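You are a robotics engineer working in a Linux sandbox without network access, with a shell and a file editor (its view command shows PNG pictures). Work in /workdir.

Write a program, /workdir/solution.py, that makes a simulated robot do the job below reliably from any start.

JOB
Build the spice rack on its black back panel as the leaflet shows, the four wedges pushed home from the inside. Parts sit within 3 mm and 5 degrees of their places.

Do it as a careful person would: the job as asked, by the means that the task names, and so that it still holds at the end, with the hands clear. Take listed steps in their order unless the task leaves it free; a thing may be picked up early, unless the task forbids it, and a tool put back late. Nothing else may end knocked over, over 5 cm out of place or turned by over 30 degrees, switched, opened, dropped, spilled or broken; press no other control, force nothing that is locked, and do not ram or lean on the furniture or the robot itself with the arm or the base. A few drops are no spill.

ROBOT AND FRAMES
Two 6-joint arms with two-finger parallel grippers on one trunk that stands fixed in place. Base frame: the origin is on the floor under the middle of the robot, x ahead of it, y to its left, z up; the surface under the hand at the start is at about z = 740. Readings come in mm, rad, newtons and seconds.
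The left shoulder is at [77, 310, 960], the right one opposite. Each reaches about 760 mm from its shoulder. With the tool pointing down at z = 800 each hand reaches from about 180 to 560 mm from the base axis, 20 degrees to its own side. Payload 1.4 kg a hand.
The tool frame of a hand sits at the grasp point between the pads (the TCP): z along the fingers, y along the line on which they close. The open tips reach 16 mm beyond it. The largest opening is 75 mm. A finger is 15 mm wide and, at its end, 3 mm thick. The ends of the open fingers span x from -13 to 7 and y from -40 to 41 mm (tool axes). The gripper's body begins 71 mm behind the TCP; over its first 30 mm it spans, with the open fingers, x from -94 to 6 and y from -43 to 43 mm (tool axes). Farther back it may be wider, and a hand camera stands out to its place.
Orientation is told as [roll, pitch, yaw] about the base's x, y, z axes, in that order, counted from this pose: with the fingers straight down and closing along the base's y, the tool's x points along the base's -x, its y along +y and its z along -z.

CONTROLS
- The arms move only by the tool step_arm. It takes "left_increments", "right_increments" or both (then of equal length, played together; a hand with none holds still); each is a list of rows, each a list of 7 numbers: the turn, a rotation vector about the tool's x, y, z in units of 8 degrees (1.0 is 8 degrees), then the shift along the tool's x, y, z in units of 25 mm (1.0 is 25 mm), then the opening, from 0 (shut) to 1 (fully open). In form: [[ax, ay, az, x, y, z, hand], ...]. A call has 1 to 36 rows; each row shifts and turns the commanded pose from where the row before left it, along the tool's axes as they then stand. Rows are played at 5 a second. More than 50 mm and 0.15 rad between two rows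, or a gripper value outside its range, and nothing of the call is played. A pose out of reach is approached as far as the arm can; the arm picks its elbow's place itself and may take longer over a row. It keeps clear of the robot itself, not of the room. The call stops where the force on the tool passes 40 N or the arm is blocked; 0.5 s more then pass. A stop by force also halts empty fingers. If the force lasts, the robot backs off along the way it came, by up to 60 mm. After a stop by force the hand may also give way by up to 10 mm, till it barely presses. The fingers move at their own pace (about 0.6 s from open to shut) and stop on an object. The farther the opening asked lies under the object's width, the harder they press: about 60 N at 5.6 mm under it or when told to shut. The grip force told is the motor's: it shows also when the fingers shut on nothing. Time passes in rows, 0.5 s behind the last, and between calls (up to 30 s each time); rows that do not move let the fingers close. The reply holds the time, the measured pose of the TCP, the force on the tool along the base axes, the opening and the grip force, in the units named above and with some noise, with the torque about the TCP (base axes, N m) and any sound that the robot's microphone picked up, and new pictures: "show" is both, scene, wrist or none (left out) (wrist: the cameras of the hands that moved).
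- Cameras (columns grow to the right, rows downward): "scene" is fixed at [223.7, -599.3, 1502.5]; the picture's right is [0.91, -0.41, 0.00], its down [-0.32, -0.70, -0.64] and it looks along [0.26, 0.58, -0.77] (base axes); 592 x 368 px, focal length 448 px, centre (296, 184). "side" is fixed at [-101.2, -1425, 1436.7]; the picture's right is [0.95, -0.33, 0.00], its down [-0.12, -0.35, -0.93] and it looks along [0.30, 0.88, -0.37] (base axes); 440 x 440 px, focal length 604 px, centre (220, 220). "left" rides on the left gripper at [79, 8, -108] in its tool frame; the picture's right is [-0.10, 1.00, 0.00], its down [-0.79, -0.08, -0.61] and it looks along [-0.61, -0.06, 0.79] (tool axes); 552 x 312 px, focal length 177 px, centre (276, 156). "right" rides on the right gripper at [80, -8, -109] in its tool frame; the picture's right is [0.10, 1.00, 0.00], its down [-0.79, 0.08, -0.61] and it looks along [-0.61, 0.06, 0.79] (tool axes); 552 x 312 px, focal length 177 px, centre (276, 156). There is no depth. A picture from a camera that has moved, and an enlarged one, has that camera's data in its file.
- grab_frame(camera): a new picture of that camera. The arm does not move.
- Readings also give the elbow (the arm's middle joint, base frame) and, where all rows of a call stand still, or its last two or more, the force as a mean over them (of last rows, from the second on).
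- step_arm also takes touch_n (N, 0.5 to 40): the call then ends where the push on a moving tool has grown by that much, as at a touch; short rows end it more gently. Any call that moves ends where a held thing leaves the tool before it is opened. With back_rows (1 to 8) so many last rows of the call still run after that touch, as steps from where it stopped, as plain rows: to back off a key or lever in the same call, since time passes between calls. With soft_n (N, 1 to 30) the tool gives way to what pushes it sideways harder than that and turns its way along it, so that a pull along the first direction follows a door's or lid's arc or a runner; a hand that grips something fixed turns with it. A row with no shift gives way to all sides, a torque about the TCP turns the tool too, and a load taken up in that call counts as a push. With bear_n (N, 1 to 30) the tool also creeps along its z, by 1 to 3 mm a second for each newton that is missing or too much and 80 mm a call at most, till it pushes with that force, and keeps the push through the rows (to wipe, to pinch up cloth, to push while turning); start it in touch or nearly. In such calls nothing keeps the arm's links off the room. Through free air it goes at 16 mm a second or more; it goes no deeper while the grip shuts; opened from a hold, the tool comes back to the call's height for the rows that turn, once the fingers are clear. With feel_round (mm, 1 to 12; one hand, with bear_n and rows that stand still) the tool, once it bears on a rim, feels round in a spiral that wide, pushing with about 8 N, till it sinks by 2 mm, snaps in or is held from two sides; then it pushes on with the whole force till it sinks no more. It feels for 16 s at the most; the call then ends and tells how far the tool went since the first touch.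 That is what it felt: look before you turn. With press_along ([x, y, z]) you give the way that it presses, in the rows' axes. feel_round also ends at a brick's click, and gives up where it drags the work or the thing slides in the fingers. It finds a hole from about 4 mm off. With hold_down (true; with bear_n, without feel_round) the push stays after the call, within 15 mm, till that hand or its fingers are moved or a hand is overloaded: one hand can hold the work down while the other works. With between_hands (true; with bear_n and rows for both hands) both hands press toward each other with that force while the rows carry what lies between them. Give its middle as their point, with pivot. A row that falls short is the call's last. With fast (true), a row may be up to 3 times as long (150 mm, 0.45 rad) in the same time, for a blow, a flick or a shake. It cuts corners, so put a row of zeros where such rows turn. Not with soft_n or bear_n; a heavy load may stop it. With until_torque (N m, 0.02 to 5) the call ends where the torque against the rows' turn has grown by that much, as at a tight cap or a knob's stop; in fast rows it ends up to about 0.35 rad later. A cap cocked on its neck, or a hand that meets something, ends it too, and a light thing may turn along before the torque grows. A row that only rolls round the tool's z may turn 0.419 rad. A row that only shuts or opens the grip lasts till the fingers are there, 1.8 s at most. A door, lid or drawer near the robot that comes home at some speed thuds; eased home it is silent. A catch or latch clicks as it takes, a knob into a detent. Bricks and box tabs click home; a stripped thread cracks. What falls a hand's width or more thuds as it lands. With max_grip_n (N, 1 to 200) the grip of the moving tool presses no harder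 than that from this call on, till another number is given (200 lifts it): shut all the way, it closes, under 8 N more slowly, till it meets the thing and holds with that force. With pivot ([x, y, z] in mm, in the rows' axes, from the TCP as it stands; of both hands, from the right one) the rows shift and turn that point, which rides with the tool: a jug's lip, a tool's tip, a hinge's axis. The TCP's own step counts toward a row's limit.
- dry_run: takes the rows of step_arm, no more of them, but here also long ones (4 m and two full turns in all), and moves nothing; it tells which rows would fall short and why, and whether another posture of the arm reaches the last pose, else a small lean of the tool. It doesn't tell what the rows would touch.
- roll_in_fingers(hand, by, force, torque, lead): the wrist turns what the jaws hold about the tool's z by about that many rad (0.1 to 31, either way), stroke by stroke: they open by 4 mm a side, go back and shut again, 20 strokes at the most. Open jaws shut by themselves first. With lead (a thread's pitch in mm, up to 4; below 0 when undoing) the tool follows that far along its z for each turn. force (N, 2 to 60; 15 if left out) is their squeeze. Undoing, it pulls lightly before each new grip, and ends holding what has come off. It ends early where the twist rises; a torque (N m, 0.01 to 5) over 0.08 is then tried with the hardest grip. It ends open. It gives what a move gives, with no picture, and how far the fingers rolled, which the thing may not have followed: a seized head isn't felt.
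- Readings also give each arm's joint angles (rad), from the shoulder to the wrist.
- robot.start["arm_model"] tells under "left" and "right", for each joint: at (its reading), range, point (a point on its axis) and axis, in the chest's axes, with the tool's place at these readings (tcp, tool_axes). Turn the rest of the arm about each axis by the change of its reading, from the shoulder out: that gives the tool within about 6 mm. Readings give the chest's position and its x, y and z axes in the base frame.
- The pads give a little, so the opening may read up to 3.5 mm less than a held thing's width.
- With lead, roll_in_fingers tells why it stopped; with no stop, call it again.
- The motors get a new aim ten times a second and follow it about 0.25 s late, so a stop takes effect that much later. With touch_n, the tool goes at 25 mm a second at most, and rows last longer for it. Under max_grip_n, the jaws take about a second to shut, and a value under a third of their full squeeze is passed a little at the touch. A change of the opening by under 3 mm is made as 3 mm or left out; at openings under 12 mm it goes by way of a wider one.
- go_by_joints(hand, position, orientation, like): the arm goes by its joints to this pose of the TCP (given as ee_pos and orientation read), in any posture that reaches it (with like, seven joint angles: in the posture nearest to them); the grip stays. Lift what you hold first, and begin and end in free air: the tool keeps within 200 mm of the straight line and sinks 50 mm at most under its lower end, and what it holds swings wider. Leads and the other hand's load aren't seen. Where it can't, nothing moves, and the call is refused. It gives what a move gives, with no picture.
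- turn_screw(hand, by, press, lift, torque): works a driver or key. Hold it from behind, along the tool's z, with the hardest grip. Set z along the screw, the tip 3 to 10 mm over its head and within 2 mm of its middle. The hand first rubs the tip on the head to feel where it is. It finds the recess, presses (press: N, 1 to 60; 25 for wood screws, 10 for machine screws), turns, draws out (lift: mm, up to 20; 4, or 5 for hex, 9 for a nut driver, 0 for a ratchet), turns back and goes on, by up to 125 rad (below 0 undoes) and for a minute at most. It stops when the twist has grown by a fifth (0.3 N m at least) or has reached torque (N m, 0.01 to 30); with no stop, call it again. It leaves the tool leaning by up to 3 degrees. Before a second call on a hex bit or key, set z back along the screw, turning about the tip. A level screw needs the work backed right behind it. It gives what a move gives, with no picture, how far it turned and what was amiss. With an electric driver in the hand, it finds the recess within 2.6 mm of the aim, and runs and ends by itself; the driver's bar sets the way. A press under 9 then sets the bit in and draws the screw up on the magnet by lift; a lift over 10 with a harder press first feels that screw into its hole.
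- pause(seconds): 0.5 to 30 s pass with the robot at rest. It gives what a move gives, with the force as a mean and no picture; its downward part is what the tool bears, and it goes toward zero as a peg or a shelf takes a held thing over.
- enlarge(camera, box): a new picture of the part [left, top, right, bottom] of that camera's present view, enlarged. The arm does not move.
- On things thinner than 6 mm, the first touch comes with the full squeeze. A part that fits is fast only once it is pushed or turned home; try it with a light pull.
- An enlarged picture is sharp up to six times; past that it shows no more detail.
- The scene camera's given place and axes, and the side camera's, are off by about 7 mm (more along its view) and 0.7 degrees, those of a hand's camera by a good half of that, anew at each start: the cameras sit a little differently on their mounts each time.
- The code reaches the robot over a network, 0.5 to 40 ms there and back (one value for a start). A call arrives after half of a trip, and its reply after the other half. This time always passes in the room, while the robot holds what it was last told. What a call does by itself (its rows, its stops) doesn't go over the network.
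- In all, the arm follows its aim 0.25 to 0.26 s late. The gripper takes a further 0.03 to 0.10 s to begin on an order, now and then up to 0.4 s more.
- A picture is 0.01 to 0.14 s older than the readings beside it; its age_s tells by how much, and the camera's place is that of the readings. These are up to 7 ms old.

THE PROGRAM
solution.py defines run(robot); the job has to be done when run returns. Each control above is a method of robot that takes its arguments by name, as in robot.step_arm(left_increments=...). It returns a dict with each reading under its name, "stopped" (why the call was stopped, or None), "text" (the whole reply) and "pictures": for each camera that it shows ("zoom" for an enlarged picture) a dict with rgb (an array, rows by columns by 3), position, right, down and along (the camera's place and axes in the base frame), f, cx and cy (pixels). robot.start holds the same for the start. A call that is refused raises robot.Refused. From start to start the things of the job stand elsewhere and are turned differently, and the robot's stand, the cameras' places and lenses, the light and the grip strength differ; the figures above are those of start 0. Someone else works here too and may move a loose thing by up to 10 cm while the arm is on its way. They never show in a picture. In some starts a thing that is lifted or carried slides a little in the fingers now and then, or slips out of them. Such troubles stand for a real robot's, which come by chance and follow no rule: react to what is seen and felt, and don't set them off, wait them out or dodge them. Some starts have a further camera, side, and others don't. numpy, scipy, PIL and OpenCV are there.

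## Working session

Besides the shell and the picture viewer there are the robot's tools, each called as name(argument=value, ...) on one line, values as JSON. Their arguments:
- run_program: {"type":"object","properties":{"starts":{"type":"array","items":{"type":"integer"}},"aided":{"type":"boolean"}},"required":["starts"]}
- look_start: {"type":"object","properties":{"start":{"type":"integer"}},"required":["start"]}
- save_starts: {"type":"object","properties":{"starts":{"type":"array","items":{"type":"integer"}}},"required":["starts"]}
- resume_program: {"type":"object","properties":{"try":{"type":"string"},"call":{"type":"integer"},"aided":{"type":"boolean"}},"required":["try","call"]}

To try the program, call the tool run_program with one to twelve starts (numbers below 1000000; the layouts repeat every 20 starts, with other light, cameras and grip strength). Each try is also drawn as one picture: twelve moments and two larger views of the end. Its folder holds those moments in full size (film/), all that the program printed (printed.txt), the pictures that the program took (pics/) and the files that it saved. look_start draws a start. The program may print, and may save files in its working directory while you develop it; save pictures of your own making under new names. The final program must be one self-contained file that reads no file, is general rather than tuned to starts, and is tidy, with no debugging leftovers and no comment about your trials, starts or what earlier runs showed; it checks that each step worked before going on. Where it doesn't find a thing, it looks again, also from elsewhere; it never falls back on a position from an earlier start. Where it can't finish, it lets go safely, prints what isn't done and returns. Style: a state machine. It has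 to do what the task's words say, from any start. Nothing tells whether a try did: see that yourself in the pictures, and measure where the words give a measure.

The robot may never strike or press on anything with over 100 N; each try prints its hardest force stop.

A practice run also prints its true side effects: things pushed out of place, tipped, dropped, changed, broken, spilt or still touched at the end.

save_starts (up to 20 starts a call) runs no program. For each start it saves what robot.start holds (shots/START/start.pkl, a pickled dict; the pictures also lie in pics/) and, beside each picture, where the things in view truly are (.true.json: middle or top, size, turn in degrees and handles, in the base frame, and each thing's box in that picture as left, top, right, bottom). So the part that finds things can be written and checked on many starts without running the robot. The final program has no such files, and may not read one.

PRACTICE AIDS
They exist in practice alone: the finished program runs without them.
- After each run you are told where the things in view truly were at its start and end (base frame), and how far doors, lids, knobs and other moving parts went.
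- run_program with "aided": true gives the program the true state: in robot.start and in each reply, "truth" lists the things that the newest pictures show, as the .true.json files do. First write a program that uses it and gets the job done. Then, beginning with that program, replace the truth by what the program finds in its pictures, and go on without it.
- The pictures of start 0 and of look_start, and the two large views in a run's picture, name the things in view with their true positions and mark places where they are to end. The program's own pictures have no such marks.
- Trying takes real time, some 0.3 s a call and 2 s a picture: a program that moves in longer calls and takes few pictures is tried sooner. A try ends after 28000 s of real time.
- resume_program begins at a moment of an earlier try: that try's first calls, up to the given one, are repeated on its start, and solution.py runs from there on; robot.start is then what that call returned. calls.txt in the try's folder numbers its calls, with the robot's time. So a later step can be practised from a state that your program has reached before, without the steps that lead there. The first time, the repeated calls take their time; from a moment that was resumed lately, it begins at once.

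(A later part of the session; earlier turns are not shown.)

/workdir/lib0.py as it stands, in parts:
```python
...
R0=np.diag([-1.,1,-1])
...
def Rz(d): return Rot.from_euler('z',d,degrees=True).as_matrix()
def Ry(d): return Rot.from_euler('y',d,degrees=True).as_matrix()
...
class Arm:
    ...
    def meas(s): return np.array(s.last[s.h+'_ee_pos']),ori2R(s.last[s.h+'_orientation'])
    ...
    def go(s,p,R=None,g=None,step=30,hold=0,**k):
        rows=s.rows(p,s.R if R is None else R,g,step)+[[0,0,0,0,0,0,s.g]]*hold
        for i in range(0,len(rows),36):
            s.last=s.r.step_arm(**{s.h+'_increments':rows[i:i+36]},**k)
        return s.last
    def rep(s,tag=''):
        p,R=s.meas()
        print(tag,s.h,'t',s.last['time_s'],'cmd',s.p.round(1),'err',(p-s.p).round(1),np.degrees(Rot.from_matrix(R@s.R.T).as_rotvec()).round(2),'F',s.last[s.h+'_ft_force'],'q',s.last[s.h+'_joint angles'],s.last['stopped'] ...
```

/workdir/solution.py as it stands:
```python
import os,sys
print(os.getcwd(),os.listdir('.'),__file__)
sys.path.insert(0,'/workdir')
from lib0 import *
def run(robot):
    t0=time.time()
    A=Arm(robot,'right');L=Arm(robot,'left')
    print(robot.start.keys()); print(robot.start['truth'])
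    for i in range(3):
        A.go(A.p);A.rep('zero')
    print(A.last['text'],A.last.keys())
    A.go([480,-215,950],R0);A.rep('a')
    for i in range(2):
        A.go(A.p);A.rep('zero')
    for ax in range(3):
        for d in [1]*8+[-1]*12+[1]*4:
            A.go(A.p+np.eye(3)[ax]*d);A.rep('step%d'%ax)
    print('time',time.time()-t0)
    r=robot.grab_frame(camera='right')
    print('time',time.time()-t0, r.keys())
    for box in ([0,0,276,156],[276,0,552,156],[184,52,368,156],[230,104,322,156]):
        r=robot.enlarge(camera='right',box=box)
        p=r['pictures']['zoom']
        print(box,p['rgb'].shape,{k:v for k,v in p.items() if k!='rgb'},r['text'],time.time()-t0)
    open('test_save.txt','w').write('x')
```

```bash
cd /workdir; cut -c1-1500 runs/003_start4/printed.txt | head -110; ls . runs/003_start4
```

```text
/workdir/runs/003_start4 ['.link', 'solution.py', 'printed.txt', 'pics'] solution.py
dict_keys(['stopped', 'text', 'time_s', 'left_ee_pos', 'left_orientation', 'left_ft_force', 'left_ft_torque', 'left_width', 'left_gripper_force', 'left_joint angles', 'left_elbow', 'right_ee_pos', 'right_orientation', 'right_ft_force', 'right_ft_torque', 'right_width', 'right_gripper_force', 'right_joint angles', 'right_elbow', 'chest position', 'chest axes', 'truth', 'pictures', 'arm_model'])
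[{'name': 'spice rack back', 'centre': [526.0, -18.0, 746.0], 'size': [260.0, 200.0, 12.0], 'yaw': -86.0, 'tilt': 0, 'foot_top_z': [740.0, 752.0]}, {'name': 'birch side panel', 'centre': [500.0, 210.0, 795.0], 'size': [190.0, 12.0, 98.0], 'yaw': 0.0, 'tilt': 0, 'foot_top_z': [746.0, 844.0]}, {'name': 'white shelf strip', 'centre': [500.0, -215.0, 776.0], 'size': [244.0, 9.0, 60.0], 'yaw': 0.0, 'tilt': 0, 'foot_top_z': [746.0, 806.0]}, {'name': 'oak guard rail', 'centre': [312.0, 116.0, 744.0], 'size': [254.0, 34.0, 9.0], 'yaw': -102.0, 'tilt': 0, 'foot_top_z': [740.0, 749.0]}, {'name': 'walnut wedge', 'centre': [659.0, 339.0, 751.0], 'size': [46.0, 9.0, 22.0], 'yaw': 7.0, 'tilt': 0, 'foot_top_z': [740.0, 762.0]}, {'name': 'walnut wedge', 'centre': [530.0, 345.0, 751.0], 'size': [46.0, 9.0, 22.0], 'yaw': -93.0, 'tilt': 0, 'foot_top_z': [740.0, 762.0]}, {'name': 'birch side panel', 'centre': [500.0, 155.0, 795.0], 'size': [190.0, 12.0, 98.0], 'yaw': 0.0, 'tilt': 0, 'foot_top_z': [746.0, 844.0]}, {'name': 'white shelf strip', 'centre': [500.0, -270.0, 776.0], 'size': [244.0, 9.0, 60.0], 'yaw': 0.0, 'tilt': 0, 'foot_top_z': [746.0, 806.0]}, {'name': 'oak guard rail', 'centre': [341.0, -267.0, 744.0], 'size': [254.0, 34.0, 9.0], 'yaw': 91.0, 'tilt': 0, 'foot_top_z': [740.0, 749.0]}, {'name': 'walnut wedge', 'centre': [391.0, 4.0, 751.0], 'size': [46.0, 9.0, 22.0], 'yaw': -93.0, 'tilt': 0, 'foot_top_z': [740.0, 762.0]}, {'name': 'walnut wedge', 'centre': [639.0, -181.0, 751.0], 'si
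zero right t 0.8 cmd [ 276.1 -437.7  955.9] err [ 0.  -0.1  0. ] [0. 0. 0.] F [0.4, -1.2, 0.0] q [-0.483, 0.087, 0.0, 1.831, 1.22, 1.58, -0.475] None
zero right t 1.5 cmd [ 276.1 -437.7  955.9] err [ 0.  -0.1  0. ] [0. 0. 0.] F [-0.1, -0.2, -0.6] q [-0.483, 0.087, 0.0, 1.831, 1.22, 1.58, -0.475] None
zero right t 2.2 cmd [ 276.1 -437.7  955.9] err [ 0.  -0.1  0. ] [0. 0. 0.] F [-0.1, 0.0, -0.3] q [-0.483, 0.087, 0.0, 1.831, 1.22, 1.58, -0.475] None
time_s: 2.2
left_ee_pos: [241.8, 482.4, 992.8]
left_orientation: [0.009, 0.0, 0.004]
left_ft_force: [-0.9, 0.9, 1.2]
left_mean force: [0.31, 0.05, -0.07]
left_ft_torque: [-0.03, 0.02, 0.0]
left_width: 75.1
left_gripper_force: 0.1
left_joint angles: [-0.675, 0.065, 0.0, 1.707, 1.365, 1.578, -0.672]
left_elbow: [89.0, 323.0, 1223.0]
right_ee_pos: [276.1, -437.8, 955.9]
right_orientation: [-0.009, 0.0, -0.009]
right_ft_force: [-0.1, 0.0, -0.3]
right_mean force: [0.12, -0.18, -0.23]
right_ft_torque: [-0.03, 0.02, 0.0]
right_width: 75.1
right_gripper_force: 0.0
right_joint angles: [-0.483, 0.087, 0.0, 1.831, 1.22, 1.58, -0.475]
right_elbow: [98.1, -320.0, 1223.1]
right joints allow a turn about the tool's z of: [2.618, -1.571]
chest position: [0.1, -0.1, 960.0]
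chest axes: [[1.0, 0.0, 0.0], [0.0, 1.0, 0.0], [0.0, 0.0, 1.0]] dict_keys(['stopped', 'text', 'time_s', 'left_ee_pos', 'left_orientation', 'left_ft_force', 'left_mean force', 'left_ft_torque', 'left_width', 'left_gripper_force', 'left_joint angles', 'left_elbow', 'right_ee_pos', 'right_orientation', 'right_ft_force', 'right_mean force', 'right_ft_torque', 'right_width', 'right_gripper_force', 'right_joint angles', 'right_elbow', "right joints allow a turn about the tool's z of", 'chest position', 'chest axes', 'truth', 'pictures'])
a right t 5.0 cmd [ 480. -215.  950.] err [-9.4 -5.6 -0.3] [0.11 0.52 0.4 ] F [4.4, 0.3, 2.2] q [0.173, 0.845, 0.0, 0.749, 1.557, 1.567, 0.166] None
zero right t 5.7 cmd [ 480. -215.  950.] err [-8.7 -5.3 -1.5] [0.11 0.4  0.4 ] F [5.1, 0.5, 2.7] q [0.173, 0.845, 0.0, 0.756, 1.55, 1.567, 0.166] None
zero right t 6.4 cmd [ 480. -215.  950.] err [-8.7 -5.3 -1.6] [0.11 0.4  0.4 ] F [4.2, 1.2, 2.4] q [0.173, 0.845, 0.0, 0.756, 1.55, 1.567, 0.166] None
step0 right t 7.2 cmd [ 481. -215.  950.] err [-7.7 -5.3 -2.7] [0.11 0.   0.17] F [-3.8, -0.4, -1.5] q [0.173, 0.845, 0.0, 0.757, 1.539, 1.569, 0.169] None
step0 right t 7.9 cmd [ 482. -215.  950.] err [-7.7 -5.  -2. ] [ 0.23 -0.17  0.17] F [-4.7, -0.5, -2.2] q [0.173, 0.846, 0.0, 0.75, 1.541, 1.569, 0.169] None
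step0 right t 8.7 cmd [ 483. -215.  950.] err [-7.6 -4.9 -2.6] [ 0.23 -0.17  0.17] F [-6.2, -1.4, -2.4] q [0.173, 0.853, 0.0, 0.738, 1.545, 1.569, 0.169] None
step0 right t 9.4 cmd [ 484. -215.  950.] err [-8.5 -4.9 -2.6] [ 0.23 -0.17  0.17] F [-5.4, -0.9, -1.5] q [0.173, 0.853, 0.0, 0.738, 1.545, 1.569, 0.169] None
step0 right t 10.1 cmd [ 485. -215.  950.] err [-8.6 -5.5 -3.8] [ 0.29 -0.57  0.12] F [-7.7, -1.1, -2.7] q [0.169, 0.846, 0.0, 0.757, 1.525, 1.567, 0.168] None
step0 right t 10.8 cmd [ 486. -215.  950.] err [-9.  -6.2 -3.4] [ 0.29 -0.69  0.  ] F [-4.3, 0.8, -1.8] q [0.168, 0.848, 0.0, 0.752, 1.527, 1.567, 0.168] None
step0 right t 11.6 cmd [ 487. -215.  950.] err [-9.  -5.8 -2.8] [ 0.29 -0.92  0.  ] F [6.8, 0.8, 1.4] q [0.169, 0.852, 0.0, 0.742, 1.532, 1.567, 0.169] None
step0 right t 12.3 cmd [ 488. -215.  950.] err [-9.8 -6.3 -3.2] [ 0.29 -0.8  -0.11] F [-3.4, -0.4, -0.5] q [0.168, 0.853, 0.0, 0.74, 1.532, 1.567, 0.168] None
step0 right t 13.1 cmd [ 487. -215.  950.] err [-8.7 -6.1 -2.9] [ 0.29 -0.8   0.  ] F [-5.2, -0.1, -1.4] q [0.168, 0.855, 0.0, 0.738, 1.534, 1.567, 0.168] None
step0 right t 13.8 cmd [ 486. -215.  950.] err [-8.7 -5.8 -3.7] [ 0.29 -0.69  0.  ] F [3.0, 0.5, 1.1] q [0.169, 0.85, 0.0, 0.75, 1.529, 1.567, 0.168] None
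step0 right t 14.5 cmd [ 485. -215.  950.] err [-8.  -5.2 -3.6] [ 0.29 -0.69  0.12] F [7.3, 1.4, 3.0] q [0.171, 0.848, 0.0, 0.752, 1.529, 1.567, 0.169] None
step0 right t 15.3 cmd [ 484. -215.  950.] err [-8.  -5.9 -4.1] [ 0.29 -0.52  0.12] F [5.6, 2.5, 0.7] q [0.169, 0.845, 0.0, 0.761, 1.525, 1.567, 0.168] None
step0 right t 16.0 cmd [ 483. -215.  950.] err [-8.1 -6.3 -4. ] [ 0.29 -0.52  0.  ] F [5.6, 0.9, 0.4] q [0.169, 0.836, 0.0, 0.777, 1.518, 1.567, 0.168] None
step0 right t 16.7 cmd [ 482. -215.  950.] err [-9.1 -6.1 -4.8] [ 0.29 -0.4   0.12] F [-0.3, -0.7, -1.3] q [0.171, 0.826, 0.0, 0.799, 1.51, 1.567, 0.168] None
step0 right t 17.5 cmd [ 481. -215.  950.] err [-9.1 -5.5 -5. ] [ 0.29 -0.4   0.17] F [5.4, 1.3, 2.1] q [0.171, 0.817, 0.0, 0.813, 1.503, 1.567, 0.168] None
step0 right t 18.2 cmd [ 480. -215.  950.] err [-8.8 -6.6 -4.7] [ 0.29 -0.4   0.12] F [10.0, 1.6, 1.9] q [0.169, 0.812, 0.0, 0.824, 1.499, 1.567, 0.168] None
step0 right t 19.0 cmd [ 479. -215.  950.] err [-8.7 -7.  -3.9] [ 0.29 -0.52  0.12] F [10.3, 1.9, 2.8] q [0.169, 0.805, 0.0, 0.831, 1.496, 1.567, 0.168] None
step0 right t 19.8 cmd [ 478. -215.  950.] err [-8.8 -6.6 -3.3] [ 0.29 -0.52  0.12] F [6.5, 0.4, 1.6] q [0.171, 0.799, 0.0, 0.838, 1.494, 1.567, 0.168] None
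step0 right t 20.5 cmd [ 477. -215.  950.] err [-7.8 -6.6 -3.3] [ 0.29 -0.52  0.17] F [6.0, 0.4, 2.0] q [0.171, 0.799, 0.0, 0.838, 1.494, 1.567, 0.168] None
step0 right t 21.2 cmd [ 476. -215.  950.] err [-8.3 -6.1 -3.2] [ 0.29 -0.4   0.17] F [7.2, 0.8, 1.1] q [0.171, 0.792, 0.0, 0.85, 1.491, 1.567, 0.168] None
step0 right t 22.0 cmd [ 477. -215.  950.] err [-8.  -5.8 -2.3] [ 0.29 -0.57  0.17] F [-3.6, -0.3, -1.2] q [0.173, 0.796, 0.0, 0.841, 1.494, 1.567, 0.168] None
step0 right t 22.7 cmd [ 478. -215.  950.] err [-8.5 -5.8 -2.3] [ 0.29 -0.69  0.17] F [-7.6, -1.1, -1.8] q [0.171, 0.798, 0.0, 0.838, 1.494, 1.567, 0.168] None
step0 right t 23.4 cmd [ 479. -215.  950.] err [-8.  -6.2 -2.2] [ 0.29 -0.8   0.12] F [-3.8, -1.4, -0.5] q [0.171, 0.805, 0.0, 0.826, 1.497, 1.567, 0.168] None
step0 right t 24.2 cmd [ 480. -215.  950.] err [-9.  -6.3 -2. ] [ 0.29 -0.8   0.12] F [-4.9, -1.2, -0.5] q [0.171, 0.803, 0.0, 0.826, 1.497, 1.567, 0.168] None
step1 right t 24.9 cmd [ 480. -214.  950.] err [-8.1 -6.1 -1.6] [ 0.29 -0.92  0.23] F [-6.6, -1.1, -1.0] q [0.173, 0.81, 0.0, 0.813, 1.503, 1.567, 0.169] None
step1 right t 25.6 cmd [ 480. -213.  950.] err [-7.7 -6.2 -2. ] [ 0.29 -0.92  0.23] F [-6.0, -2.5, -1.7] q [0.175, 0.813, 0.0, 0.808, 1.504, 1.567, 0.171] None
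step1 right t 26.4 cmd [ 480. -212.  950.] err [-7.3 -6.2 -1.5] [ 0.4  -0.92  0.29] F [-6.9, -1.0, -1.5] q [0.176, 0.819, 0.0, 0.796, 1.51, 1.567, 0.173] None
step1 right t 27.1 cmd [ 480. -211.  950.] err [-8.  -5.5 -1.9] [ 0.4  -0.8   0.17] F [1.7, 0.1, 1.0] q [0.18, 0.817, 0.0, 0.803, 1.508, 1.567, 0.176] None
step1 right t 27.9 cmd [ 480. -210.  950.] err [-8.  -5.8 -2.3] [ 0.29 -0.8   0.23] F [-5.2, -1.5, -0.5] q [0.182, 0.819, 0.0, 0.799, 1.51, 1.567, 0.178] None
step1 right t 28.6 cmd [ 480. -209.  950.] err [-8.  -5.8 -2.5] [ 0.29 -0.69  0.17] F [-5.7, -2.5, -2.4] q [0.183, 0.82, 0.0, 0.799, 1.51, 1.567, 0.18] None
step1 right t 29.3 cmd [ 480. -208.  950.] err [-8.3 -5.9 -2.7] [ 0.29 -0.69  0.17] F [-5.3, -1.3, -1.1] q [0.185, 0.82, 0.0, 0.799, 1.508, 1.567, 0.182] None
step1 right t 30.1 cmd [ 480. -207.  950.] err [-8.3 -6.2 -2.7] [ 0.29 -0.69  0.17] F [-4.1, -1.9, -0.6] q [0.187, 0.82, 0.0, 0.799, 1.508, 1.567, 0.183] None
step1 right t 30.8 cmd [ 480. -208.  950.] err [-9.4 -6.4 -4.1] [ 0.29 -0.52  0.17] F [9.6, 2.1, 2.7] q [0.185, 0.813, 0.0, 0.817, 1.501, 1.567, 0.183] None
step1 right t 31.5 cmd [ 480. -209.  950.] err [-9.1 -6.  -3.9] [ 0.29 -0.52  0.12] F [2.6, 0.4, 0.9] q [0.183, 0.815, 0.0, 0.815, 1.503, 1.567, 0.183] None
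step1 right t 32.3 cmd [ 480. -210.  950.] err [-9.1 -5.1 -3.9] [ 0.29 -0.52  0.  ] F [2.1, 0.4, 0.5] q [0.183, 0.815, 0.0, 0.815, 1.503, 1.567, 0.183] None
step1 right t 33.0 cmd [ 480. -211.  950.] err [-8.9 -4.9 -4. ] [ 0.29 -0.57  0.  ] F [2.3, 0.7, -0.2] q [0.182, 0.815, 0.0, 0.813, 1.503, 1.567, 0.183] None
step1 right t 33.8 cmd [ 480. -212.  950.] err [-8.4 -5.2 -3.7] [ 0.29 -0.57 -0.23] F [-1.7, 0.9, -2.9] q [0.178, 0.817, 0.0, 0.81, 1.503, 1.567, 0.182] None
step1 right t 34.5 cmd [ 480. -213.  950.] err [-8.9 -5.  -3.9] [ 0.29 -0.52 -0.23] F [6.2, 0.9, 0.5] q [0.176, 0.813, 0.0, 0.817, 1.501, 1.567, 0.18] None
step1 right t 35.2 cmd [ 480. -214.  950.] err [-8.8 -4.5 -4. ] [ 0.29 -0.52 -0.23] F [2.5, -0.2, 0.9] q [0.176, 0.813, 0.0, 0.817, 1.501, 1.567, 0.18] None
step1 right t 36.0 cmd [ 480. -215.  950.] err [-8.6 -3.6 -4.2] [ 0.29 -0.52 -0.23] F [3.1, 1.5, 1.0] q [0.175, 0.813, 0.0, 0.817, 1.501, 1.567, 0.18] None
step1 right t 36.7 cmd [ 480. -216.  950.] err [-8.3 -4.6 -3.5] [ 0.29 -0.57 -0.23] F [-1.5, 0.1, -1.5] q [0.171, 0.813, 0.0, 0.815, 1.503, 1.567, 0.175] None
step1 right t 37.4 cmd [ 480. -217.  950.] err [-8.  -3.9 -3.4] [ 0.29 -0.57 -0.23] F [-2.6, -1.5, -1.8] q [0.169, 0.815, 0.0, 0.812, 1.503, 1.567, 0.175] None
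step1 right t 38.2 cmd [ 480. -218.  950.] err [-7.5 -4.6 -3.3] [ 0.29 -0.57 -0.23] F [2.7, 1.1, 0.5] q [0.166, 0.813, 0.0, 0.813, 1.503, 1.567, 0.171] None
step1 right t 38.9 cmd [ 480. -219.  950.] err [-8.1 -4.7 -3.8] [ 0.29 -0.57 -0.23] F [5.8, 1.4, 1.1] q [0.164, 0.812, 0.0, 0.817, 1.501, 1.567, 0.168] None
step1 right t 39.6 cmd [ 480. -218.  950.] err [-8.2 -5.5 -3.9] [ 0.29 -0.52 -0.23] F [5.8, 1.1, 1.6] q [0.166, 0.812, 0.0, 0.819, 1.501, 1.567, 0.169] None
step1 right t 40.4 cmd [ 480. -217.  950.] err [-7.2 -5.4 -3. ] [ 0.29 -0.69 -0.11] F [-5.1, -0.8, -2.6] q [0.168, 0.815, 0.0, 0.808, 1.504, 1.567, 0.169] None
step1 right t 41.1 cmd [ 480. -216.  950.] err [-7.4 -5.7 -3.1] [ 0.29 -0.69  0.  ] F [2.7, -0.4, 0.6] q [0.169, 0.813, 0.0, 0.812, 1.503, 1.567, 0.169] None
step1 right t 41.8 cmd [ 480. -215.  950.] err [-8.1 -6.  -3.3] [ 0.29 -0.63  0.12] F [7.2, 0.9, 2.3] q [0.171, 0.813, 0.0, 0.815, 1.501, 1.567, 0.169] None
step2 right t 42.6 cmd [ 480. -215.  951.] err [-8.2 -6.  -4.4] [ 0.29 -0.63  0.12] F [2.4, -0.6, 0.7] q [0.171, 0.813, 0.0, 0.815, 1.501, 1.567, 0.169] None
step2 right t 43.3 cmd [ 480. -215.  952.] err [-7.3 -5.8 -3.5] [ 0.29 -0.8   0.12] F [-4.5, -1.8, -0.8] q [0.171, 0.817, 0.0, 0.799, 1.51, 1.567, 0.169] None
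step2 right t 44.0 cmd [ 480. -215.  953.] err [-7.4 -5.4 -4. ] [ 0.29 -0.8   0.17] F [-3.0, -2.5, -1.7] q [0.171, 0.817, 0.0, 0.798, 1.511, 1.567, 0.169] None
step2 right t 44.8 cmd [ 480. -215.  954.] err [-7.9 -6.1 -4.4] [ 0.29 -0.69  0.12] F [-1.5, 0.0, -1.2] q [0.171, 0.817, 0.0, 0.796, 1.515, 1.567, 0.169] None
step2 right t 45.6 cmd [ 480. -215.  955.] err [-8.5 -6.  -4.4] [ 0.29 -0.69  0.12] F [-5.8, -1.0, -2.5] q [0.171, 0.817, 0.0, 0.792, 1.52, 1.567, 0.169] None
step2 right t 46.3 cmd [ 480. -215.  956.] err [-7.9 -5.5 -4.1] [ 0.29 -0.8   0.23] F [-2.1, -0.4, -2.0] q [0.171, 0.819, 0.0, 0.784, 1.525, 1.567, 0.169] None
step2 right t 47.1 cmd [ 480. -215.  957.] err [-8.3 -5.5 -4.8] [ 0.29 -0.69  0.23] F [2.2, 0.3, -0.6] q [0.171, 0.817, 0.0, 0.785, 1.525, 1.567, 0.169] None
step2 right t 47.8 cmd [ 480. -215.  958.] err [-8.5 -5.5 -5.5] [ 0.29 -0.8   0.17] F [4.7, -0.1, 0.5] q [0.171, 0.815, 0.0, 0.787, 1.525, 1.567, 0.169] None
step2 right t 48.5 cmd [ 480. -215.  957.] err [-8.3 -5.  -4.3] [ 0.29 -0.8   0.17] F [-2.2, -1.0, -0.9] q [0.173, 0.817, 0.0, 0.782, 1.527, 1.567, 0.169] None
step2 right t 49.3 cmd [ 480. -215.  956.] err [-8.  -5.3 -3.3] [ 0.29 -0.8   0.17] F [-5.0, -1.5, -1.9] q [0.173, 0.819, 0.0, 0.78, 1.529, 1.567, 0.169] None
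step2 right t 50.0 cmd [ 480. -215.  955.] err [-8.1 -5.5 -2.5] [ 0.29 -0.8   0.17] F [-1.4, -0.3, 0.0] q [0.171, 0.819, 0.0, 0.782, 1.527, 1.567, 0.169] None
step2 right t 50.8 cmd [ 480. -215.  954.] err [-7.8 -5.4 -2.3] [ 0.29 -0.69  0.23] F [-5.3, -1.2, -1.4] q [0.171, 0.822, 0.0, 0.78, 1.527, 1.567, 0.169] None
step2 right t 51.5 cmd [ 480. -215.  953.] err [-7.8 -5.4 -1.2] [ 0.29 -0.69  0.23] F [-3.8, -0.7, -0.7] q [0.171, 0.822, 0.0, 0.78, 1.529, 1.567, 0.169] None
step2 right t 52.2 cmd [ 480. -215.  952.] err [-8.5 -5.8 -3.3] [ 0.29 -0.63  0.12] F [4.4, 1.0, 0.7] q [0.171, 0.815, 0.0, 0.803, 1.513, 1.567, 0.169] None
step2 right t 53.0 cmd [ 480. -215.  951.] err [-8.5 -5.9 -2.3] [ 0.29 -0.63  0.12] F [4.0, 0.2, 0.6] q [0.171, 0.815, 0.0, 0.803, 1.513, 1.567, 0.169] None
step2 right t 53.7 cmd [ 480. -215.  950.] err [-8.4 -5.7 -2.1] [ 0.29 -0.63  0.12] F [2.3, 0.8, 1.4] q [0.171, 0.815, 0.0, 0.805, 1.51, 1.567, 0.169] None
step2 right t 54.4 cmd [ 480. -215.  949.] err [-8.  -5.5 -1.5] [ 0.29 -0.63  0.23] F [2.2, 1.3, 2.0] q [0.173, 0.815, 0.0, 0.808, 1.508, 1.567, 0.169] None
step2 right t 55.2 cmd [ 480. -215.  948.] err [-8.9 -5.6 -3. ] [ 0.29 -0.46  0.17] F [3.6, -0.1, 1.0] q [0.171, 0.812, 0.0, 0.826, 1.496, 1.567, 0.169] None
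step2 right t 55.9 cmd [ 480. -215.  947.] err [-9.4 -5.7 -4.3] [ 0.29 -0.4   0.17] F [7.0, 2.1, 1.8] q [0.171, 0.806, 0.0, 0.843, 1.484, 1.567, 0.169] None
step2 right t 56.6 cmd [ 480. -215.  946.] err [-9.4 -5.7 -3.4] [ 0.29 -0.4   0.12] F [5.7, 0.7, 1.7] q [0.171, 0.806, 0.0, 0.843, 1.484, 1.567, 0.169] None
step2 right t 57.4 cmd [ 480. -215.  947.] err [-8.8 -5.5 -3.8] [ 0.29 -0.46  0.17] F [-0.5, -0.2, -2.3] q [0.173, 0.808, 0.0, 0.838, 1.485, 1.567, 0.169] None
step2 right t 58.1 cmd [ 480. -215.  948.] err [-7.6 -5.4 -3. ] [ 0.29 -0.8   0.23] F [-1.4, -0.3, -2.6] q [0.171, 0.81, 0.0, 0.826, 1.492, 1.567, 0.169] None
step2 right t 58.8 cmd [ 480. -215.  949.] err [-8.1 -5.2 -3.8] [ 0.29 -0.69  0.23] F [2.4, 0.5, -0.8] q [0.173, 0.81, 0.0, 0.827, 1.492, 1.567, 0.169] None
step2 right t 59.6 cmd [ 480. -215.  950.] err [-8.1 -5.7 -4.7] [ 0.29 -0.69  0.12] F [2.9, 0.3, -0.9] q [0.171, 0.81, 0.0, 0.826, 1.494, 1.567, 0.169] None
time 30.289875507354736
time 30.78192973136902 dict_keys(['stopped', 'text', 'taken', 'truth', 'pictures'])
[0, 0, 276, 156] (312, 552, 3) {'position': array([ 390. , -229. , 1053.9]), 'right': array([-0.0996,  0.995 ,  0.0034]), 'down': array([0.7794, 0.0759, 0.622 ]), 'along': array([ 0.6186,  0.0645, -0.783 ]), 'f': 353.4, 'cx': 552.0, 'cy': 312.0, 'age_s': 0.04} 2.00 times; it has an f, cx and cy of its own 31.21806263923645
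[276, 0, 552, 156] (312, 552, 3) {'position': array([ 390. , -229. , 1053.9]), 'right': array([-0.0996,  0.995 ,  0.0033]), 'down': array([0.7794, 0.0759, 0.622 ]), 'along': array([ 0.6187,  0.0645, -0.783 ]), 'f': 353.4, 'cx': 0.0, 'cy': 312.0, 'age_s': 0.047} 2.00 times; it has an f, cx and cy of its own 31.60386610031128
[184, 52, 368, 156] (312, 552, 3) {'position': array([ 390. , -229. , 1053.9]), 'right': array([-0.0996,  0.995 ,  0.0033]), 'down': array([0.7794, 0.0759, 0.622 ]), 'along': array([ 0.6187,  0.0645, -0.783 ]), 'f': 530.0, 'cx': 276.0, 'cy': 312.0, 'age_s': 0.044} 3.00 times; it has an f, cx and cy of its own 31.96079421043396
[230, 104, 322, 156] (312, 552, 3) {'position': array([ 390. , -229. , 1053.9]), 'right': array([-0.0996,  0.995 ,  0.0033]), 'down': array([0.7794, 0.0759, 0.622 ]), 'along': array([ 0.6187,  0.0645, -0.783 ]), 'f': 1060.1, 'cx': 276.0, 'cy': 312.0, 'age_s': 0.05} 6.00 times; it has an f, cx and cy of its own 32.361932039260864
.:
__pycache__
lib0.py
pics
runs
shots
solution.py
start0
v

runs/003_start4:
calls.txt
film
film.png
pics
printed.txt
solution.py
test_save.txt
```

```bash
cd /workdir; cat > sheet.py <<'E'
import sys,glob
from PIL import Image, ImageDraw
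def sheet(fs,out='v/z.png',cols=3,scale=1):
    ims=[Image.open(f).convert('RGB') for f in fs]
    w=max(i.size[0] for i in ims);h=max(i.size[1] for i in ims)
    W=Image.new('RGB',(w*cols,h*((len(ims)+cols-1)//cols)))
    for j,i in enumerate(ims):
        ImageDraw.Draw(i).text((2,2),fs[j].split('/')[-1],fill=(255,255,0))
        W.paste(i,((j%cols)*w,(j//cols)*h))
    if scale!=1: W=W.resize((int(W.size[0]*scale),int(W.size[1]*scale)),Image.LANCZOS)
    W.save(out)
if __name__=='__main__':
    a=sys.argv[1:];cols=3;sc=1
    if a[0].isdigit(): cols=int(a.pop(0))
    if a[0].startswith('x'): sc=float(a.pop(0)[1:])
    sheet(a,cols=cols,scale=sc)
E
python3 sheet.py $(ls runs/003_start4/pics/*.png | tail -5)
```

```text
(no output)
```

View /workdir/v/z.png

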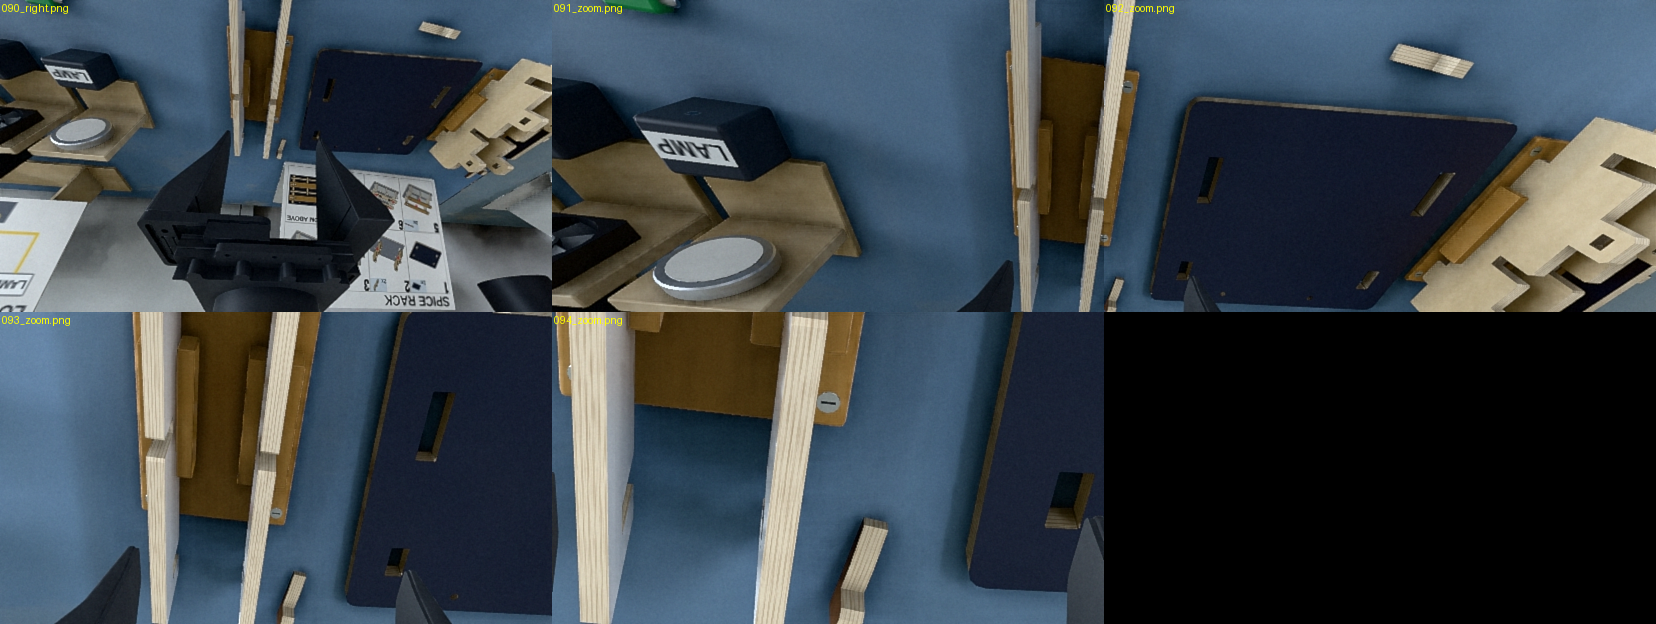

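```bash
cd /workdir
cat > kin.py <<'E'
import numpy as np
from scipy.spatial.transform import Rotation as Rot
J=[0,1,3,4,5,6]
def hat(v): return np.array([[0,-v[2],v[1]],[v[2],0,-v[0]],[-v[1],v[0],0.]])
def expm(v):
    a=np.linalg.norm(v)
    if a<1e-12: return np.eye(3)
    K=hat(v/a); return np.eye(3)+np.sin(a)*K+(1-np.cos(a))*K@K
def logm(R): return Rot.from_matrix(R).as_rotvec()
class Kin:
    def __init__(s,m,chest=(0,0,960.)):
        s.at=np.array(m['at'])[J];s.rng=np.array(m['range'])[J]
        s.pt=np.array(m['point'])[J]+chest;s.ax=np.array(m['axis'])[J];s.ax/=np.linalg.norm(s.ax,axis=1)[:,None]
        s.tcp=np.array(m['tcp'])+chest;s.R=Rot.from_matrix(np.array(m['tool_axes']).T).as_matrix()
    def fk(s,q):
        R=np.eye(3);t=np.zeros(3);P=[];A=[]
        for i in range(6):
            P.append(R@s.pt[i]+t);A.append(R@s.ax[i])
            E=expm(s.ax[i]*(q[i]-s.at[i]));t=R@(s.pt[i]-E@s.pt[i])+t;R=R@E
        return R@s.tcp+t,R@s.R,np.array(P),np.array(A)
    def ik(s,p,R,q=None):
        q=np.array(s.at if q is None else q,float)
        for it in range(60):
            t,Rc,P,A=s.fk(q)
            e=np.r_[p-t,logm(R@Rc.T)*200]
            if np.linalg.norm(e)<.05:break
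            Jm=np.vstack([np.cross(A,t-P).T,A.T*200])
            d=np.linalg.solve(Jm.T@Jm+np.eye(6)*100,Jm.T@e)
            q=q+d*min(1,.5/np.abs(d).max())
            q[2]=max(q[2],.0)
        return q,np.linalg.norm(e)
    def margin(s,p,R,q=None):
        q,e=s.ik(p,R,q)
        if e>1: return -1,q
        return np.minimum(q-s.rng[:,0],s.rng[:,1]-q).min(),q
E
python3 -c "
from kin import *;from lib0 import *
import pickle
d=pickle.load(open('shots/4/start.pkl','rb'))
K=Kin(d['arm_model']['right'])
print(K.fk([0.173, 0.81, 0.826, 1.494, 1.567, 0.169])[:2])
q0=np.array([0.3,.7,1.0,1.2,1.57,0])
for z in (770,820,870,920):
  for yaw in (0,90,-90):
    for tilt in (0,15,30,45):
      row=[]
      for y in (-300,-200,-130,-70,-20,40,100):
        best=0
        for x in range(300,760,10):
            R=Rz(yaw)@Ry(-tilt if yaw>=0 else tilt)@R0
            m,q=K.margin(np.array([x,y,z]),R,q0+[0,0,0,0,0,-np.radians(yaw)])
            if m>0.04: best=x
        row.append(best)
      print(z,yaw,tilt,row)
"

```

```text
(array([ 471.37649641, -219.90340617,  945.11491321]), array([[-0.99993411, -0.0039285 ,  0.01078601],
       [-0.00386575,  0.99997552,  0.00583224],
       [-0.01080865,  0.00579016, -0.99992482]]))
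770 0 0 [550, 540, 520, 490, 470, 420, 370]
770 0 15 [610, 600, 580, 560, 530, 490, 430]
770 0 30 [670, 660, 650, 620, 600, 550, 500]
770 0 45 [730, 720, 710, 680, 660, 620, 560]
770 90 0 [590, 570, 550, 510, 480, 430, 350]
770 90 15 [590, 580, 570, 550, 520, 480, 430]
770 90 30 [580, 590, 590, 570, 560, 530, 490]
770 90 45 [570, 590, 600, 590, 580, 560, 530]
770 -90 0 [590, 590, 580, 560, 0, 0, 0]
770 -90 15 [580, 590, 590, 580, 560, 0, 0]
770 -90 30 [570, 590, 590, 590, 580, 0, 0]
770 -90 45 [550, 580, 590, 600, 590, 0, 0]
820 0 0 [540, 530, 510, 480, 460, 410, 350]
820 0 15 [600, 590, 570, 550, 520, 480, 420]
820 0 30 [670, 660, 640, 620, 590, 550, 490]
820 0 45 [730, 720, 700, 680, 650, 610, 560]
820 90 0 [580, 560, 540, 500, 470, 410, 340]
820 90 15 [580, 580, 560, 540, 510, 470, 420]
820 90 30 [570, 580, 580, 570, 550, 520, 480]
820 90 45 [560, 590, 590, 590, 580, 560, 530]
820 -90 0 [580, 580, 570, 550, 0, 0, 0]
820 -90 15 [570, 590, 580, 570, 560, 0, 0]
820 -90 30 [560, 590, 590, 590, 580, 0, 0]
820 -90 45 [540, 580, 600, 600, 590, 0, 0]
870 0 0 [520, 510, 490, 470, 440, 390, 330]
870 0 15 [590, 580, 560, 530, 510, 460, 400]
870 0 30 [660, 650, 630, 600, 570, 530, 470]
870 0 45 [720, 710, 690, 670, 640, 600, 540]
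870 90 0 [560, 540, 520, 480, 450, 390, 300]
870 90 15 [560, 560, 540, 520, 500, 460, 400]
870 90 30 [550, 570, 570, 550, 540, 510, 470]
870 90 45 [530, 570, 580, 580, 570, 550, 520]
870 -90 0 [560, 560, 550, 530, 0, 0, 0]
870 -90 15 [560, 570, 570, 560, 550, 0, 0]
870 -90 30 [550, 580, 580, 580, 570, 0, 0]
870 -90 45 [530, 580, 590, 590, 590, 0, 0]
920 0 0 [490, 480, 460, 430, 400, 350, 0]
920 0 15 [570, 560, 540, 510, 480, 430, 360]
920 0 30 [640, 630, 610, 580, 550, 510, 440]
920 0 45 [710, 700, 680, 650, 630, 580, 520]
920 90 0 [530, 510, 480, 450, 410, 340, 0]
920 90 15 [530, 530, 520, 500, 470, 430, 370]
920 90 30 [520, 540, 540, 530, 520, 490, 440]
920 90 45 [490, 550, 560, 560, 550, 530, 500]
920 -90 0 [530, 530, 520, 500, 0, 0, 0]
920 -90 15 [530, 550, 550, 540, 520, 0, 0]
920 -90 30 [520, 560, 570, 560, 560, 0, 0]
920 -90 45 [490, 560, 580, 580, 580, 0, 0]
```

```bash
cd /workdir; cat >> lib0.py <<'E'
def proj(p,X):
    X=np.atleast_2d(X)-p['position']
    z=X@p['along']
    return np.c_[p['cx']+p['f']*(X@p['right'])/z,p['cy']+p['f']*(X@p['down'])/z]
def settle(A,p,R,n=2):
    A.go(p,R,show='none')
    for i in range(n):
        pm,Rm=A.meas()
        A.go(A.p+np.array(p)-pm,R@Rm.T@A.R,show='none')
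def tiles(robot,A,store,tag,z=3,region=None):
    full=robot.grab_frame(camera=A.h)['pictures'][A.h]
    w,h=552/z,312/z
    l,t,r,b=region
    pics=[]
    for y in np.arange(t,b-1,h):
        for x in np.arange(l,r-1,w):
            pics.append(robot.enlarge(camera=A.h,box=[x,y,x+w,y+h])['pictures']['zoom'])
    store.append(dict(tag=tag,full=full,tiles=pics,hand=A.h,read={k:v for k,v in A.last.items() if k not in('pictures',)}))
E
cat > solution.py <<'E'
import os,sys
sys.path.insert(0,'/workdir')
from lib0 import *
def run(robot):
    A=Arm(robot,'right');L=Arm(robot,'left');S=[]
    reg=(92,0,460,208)
    L.go([300,350,950],R0,show='none')
    for tag,p,R in [('back',[400,-20,850],R0),('back2',[380,-20,850],Rz(45)@R0),('side',[400,20,830],Rz(90)@R0),('side2',[400,60,850],Rz(90)@Ry(-25)@R0),('side3',[330,40,850],Rz(60)@Ry(-15)@R0),
                    ('rail',[260,-194,830],R0),('rail2',[220,-250,800],Rz(80)@R0),('wedge',[317,-353,790],R0),('wedge2',[317,-353,790],Rz(-45)@R0),('wedge3',[310,-353,780],Ry(-25)@R0),('shelf',[400,-400,850],Rz(90)@Ry(-20)@R0)]:
        pm=A.p.copy();pm[2]=900;A.go(pm,show='none');A.go([p[0],p[1],900],R,show='none')
        settle(A,p,R,1);A.rep(tag);tiles(robot,A,S,tag,3,reg)
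    A.go([350,-400,930],R0,show='none')
    for tag,p,R in [('shelfL',[400,-60,830],Rz(-90)@R0),('shelfL2',[400,-80,830],Rz(-90)@Ry(-30)@R0),('div',[400,360,830],Rz(-90)@R0),('div2',[400,370,820],Rz(-90)@Ry(-25)@R0),('top',[420,210,900],R0)]:
        pm=L.p.copy();pm[2]=900;L.go(pm,show='none');L.go([p[0],p[1],900],R,show='none')
        settle(L,p,R,1);L.rep(tag);tiles(robot,L,S,tag,3,reg)
    pickle.dump(S,open('S.pkl','wb'))
E
```

```text
(no output)
```

run_program(starts=[10], aided=true)

```text
start 10: the program ran to its end; ended at 98 s after 146 calls; force stops 0; side effects: none; picture: runs/004_start10/film.png
truly, at the start (base frame, mm): spice rack back middle [382.0, -19.0, 746.0], turned -89.0 degrees; birch side panel middle [400.0, 210.0, 795.0], turned 0.0 degrees; white shelf strip middle [400.0, -215.0, 776.0], turned 0.0 degrees; oak guard rail middle [226.0, 82.0, 744.0], turned -95.0 degrees; walnut wedge middle [501.0, 310.0, 751.0], turned -164.0 degrees; walnut wedge middle [210.0, 279.0, 751.0], turned 101.0 degrees; birch side panel middle [400.0, 155.0, 795.0], turned 0.0 degrees; white shelf strip middle [400.0, -270.0, 776.0], turned 0.0 degrees; oak guard rail middle [218.0, -194.0, 744.0], turned -96.0 degrees; walnut wedge middle [317.0, -353.0, 751.0], turned 88.0 degrees; walnut wedge middle [519.0, -359.0, 751.0], turned -128.0 degrees; black divider middle [400.0, 265.0, 776.0], turned 0.0 degrees; leaflet middle [643.0, 41.0, 873.0], turned -92.0 degrees; green plug middle [282.0, -521.0, 747.0], turned 0.0 degrees; white rocker switch middle [340.0, 510.0, 760.0], turned -90.0 degrees; green plug middle [327.0, -521.0, 747.0], turned 0.0 degrees
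truly, at the end (base frame, mm): spice rack back middle [382.0, -19.0, 746.0], turned -89.0 degrees; birch side panel middle [400.0, 211.0, 795.0], turned 0.0 degrees; white shelf strip middle [400.0, -215.0, 776.0], turned 0.0 degrees; oak guard rail middle [226.0, 82.0, 744.0], turned -95.0 degrees; walnut wedge middle [501.0, 310.0, 751.0], turned -164.0 degrees; walnut wedge middle [210.0, 279.0, 751.0], turned 101.0 degrees; birch side panel middle [400.0, 155.0, 795.0], turned 0.0 degrees; white shelf strip middle [400.0, -270.0, 776.0], turned 0.0 degrees; oak guard rail middle [218.0, -194.0, 744.0], turned -96.0 degrees; walnut wedge middle [317.0, -353.0, 751.0], turned 88.0 degrees; walnut wedge middle [519.0, -359.0, 751.0], turned -128.0 degrees; black divider middle [400.0, 265.0, 776.0], turned 0.0 degrees; green plug middle [327.0, -521.0, 747.0], turned 0.0 degrees; green plug middle [282.0, -521.0, 747.0], turned 0.0 degrees; blue plug middle [242.0, -521.0, 747.0], turned 0.0 degrees; leaflet middle [643.0, 41.0, 873.0], turned -92.0 degrees
17 -0.23  0.17] F [3.6, 2.5, 0.6] q [0.63, 0.89, 0.0, 1.066, 1.185, 1.574, 0.63] None
back2 right t 11.8 cmd [380.  -19.8 848.2] err [ 0.6 -0.7  1.1] [-0.   -0.16 -0.33] F [-3.8, -4.0, 0.9] q [0.723, 0.867, 0.0, 1.11, 1.169, 1.571, -0.061] None
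side right t 17.0 cmd [401.   21.1 831.1] err [0.1 0.6 0.5] [-0.06 -0.23 -0.09] F [4.7, 5.6, 0.3] q [0.82, 1.038, 0.0, 0.86, 1.239, 1.573, -0.756] None
side2 right t 21.5 cmd [398.9  60.1 848. ] err [ 0.7 -0.3  1.2] [-0.38 -0.26  0.08] F [1.8, 1.3, 1.6] q [0.771, 0.778, 0.0, 1.267, 0.784, 1.265, -0.754] None
side3 right t 25.9 cmd [330.6  40.  847.9] err [-0.4 -0.1  0.4] [-0.1   0.13  0.39] F [-3.0, -5.0, -0.6] q [0.901, 0.635, 0.0, 1.499, 0.752, 1.538, -0.14] None
rail right t 31.4 cmd [ 259.2 -193.7  828.4] err [ 0.3 -0.5  1.6] [-0.23 -0.11  0.4 ] F [-0.3, -0.5, 1.0] q [0.412, 0.164, 0.0, 2.285, 0.693, 1.573, 0.41] None
rail2 right t 37.8 cmd [ 219.6 -250.   779.6] err [ 0.7  0.  40.7] [-0.04 -0.23 -0.37] F [-0.6, 1.4, 2.1] q [0.508, -0.079, 0.0, 2.592, 0.628, 1.573, -0.885] None
wedge right t 44.9 cmd [ 318.1 -353.2  750.2] err [-0.5 -0.8 40.3] [-0.34  0.    0.11] F [-1.7, 0.5, 0.6] q [-0.175, 0.398, 0.0, 2.168, 0.576, 1.574, -0.175] None
wedge2 right t 50.9 cmd [ 317.2 -352.   750.2] err [-0.3 -1.4 40.3] [-0.   -0.32  0.16] F [-0.9, -0.6, 2.9] q [-0.286, 0.379, 0.0, 2.196, 0.564, 1.571, 0.501] None
wedge3 right t 57.1 cmd [ 310.6 -351.8  739.6] err [-1.1 -1.3 40.5] [-0.   -0.02 -0.29] F [1.7, -0.5, 0.3] q [-0.241, 0.112, 0.0, 2.649, -0.04, 1.466, -0.218] None
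shelf right t 64.4 cmd [ 400.1 -399.2  809.5] err [-0.1 -0.6 40.9] [ 0.22 -0.27 -0.59] F [-0.2, -0.7, 2.2] q [-0.326, 0.459, 0.0, 1.766, 1.033, 1.241, -1.918] None
shelfL left t 74.4 cmd [409.6 -97.4 828. ] err [-9.1 47.3 -0.3] [ 0.09 -0.01  9.78] F [3.3, -2.2, -0.7] q [0.857, 1.306, 0.0, 0.353, 1.494, 1.573, -0.686] None
shelfL2 left t 79.2 cmd [ 409.2 -125.   890.3] err [ -3.3  46.7 -59.8] [-0.59 -0.6   9.72] F [-5.6, 6.1, 0.4] q [0.766, 0.808, 0.0, 1.314, 0.627, 1.204, -0.721] None
div left t 86.7 cmd [480.6 321.7 894.5] err [-77.3  51.7 -64.9] [-0.69 -0.76  9.72] F [-5.3, -0.2, 1.1] q [-0.086, 0.421, 0.0, 1.939, 0.777, 1.571, -1.653] None
div2 left t 91.5 cmd [483.2 331.9 883.7] err [-77.6  52.6 -64.7] [-0.76 -0.53  9.22] F [-5.2, -1.8, 1.1] q [-0.323, 0.538, 0.0, 1.792, 0.955, 1.152, -1.925] None
top left t 98.1 cmd [477.1 166.  963.7] err [-52.8  56.7 -62.9] [-0.2  -0.64  9.73] F [-7.1, 1.7, -1.4] q [0.19, 0.586, 0.0, 1.377, 1.178, 1.583, 0.204] None
```

```bash
cd /workdir
python3 -c "
import pickle,numpy as np
from PIL import Image,ImageDraw
S=pickle.load(open('runs/004_start10/S.pkl','rb'))
W=Image.new('RGB',(552*3,312*6))
for j,s in enumerate(S):
    i=Image.fromarray(s['full']['rgb']);ImageDraw.Draw(i).text((2,2),str(j)+s['tag'],fill=(255,255,0))
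    W.paste(i,((j%3)*552,(j//3)*312))
    T=Image.new('RGB',(552*2,312*2))
    for k,t in enumerate(s['tiles']): T.paste(Image.fromarray(t['rgb']),((k%2)*552,(k//2)*312))
    T.save('v/t%d.png'%j)
W.save('v/z.png')
"
```

```text
(no output)
```

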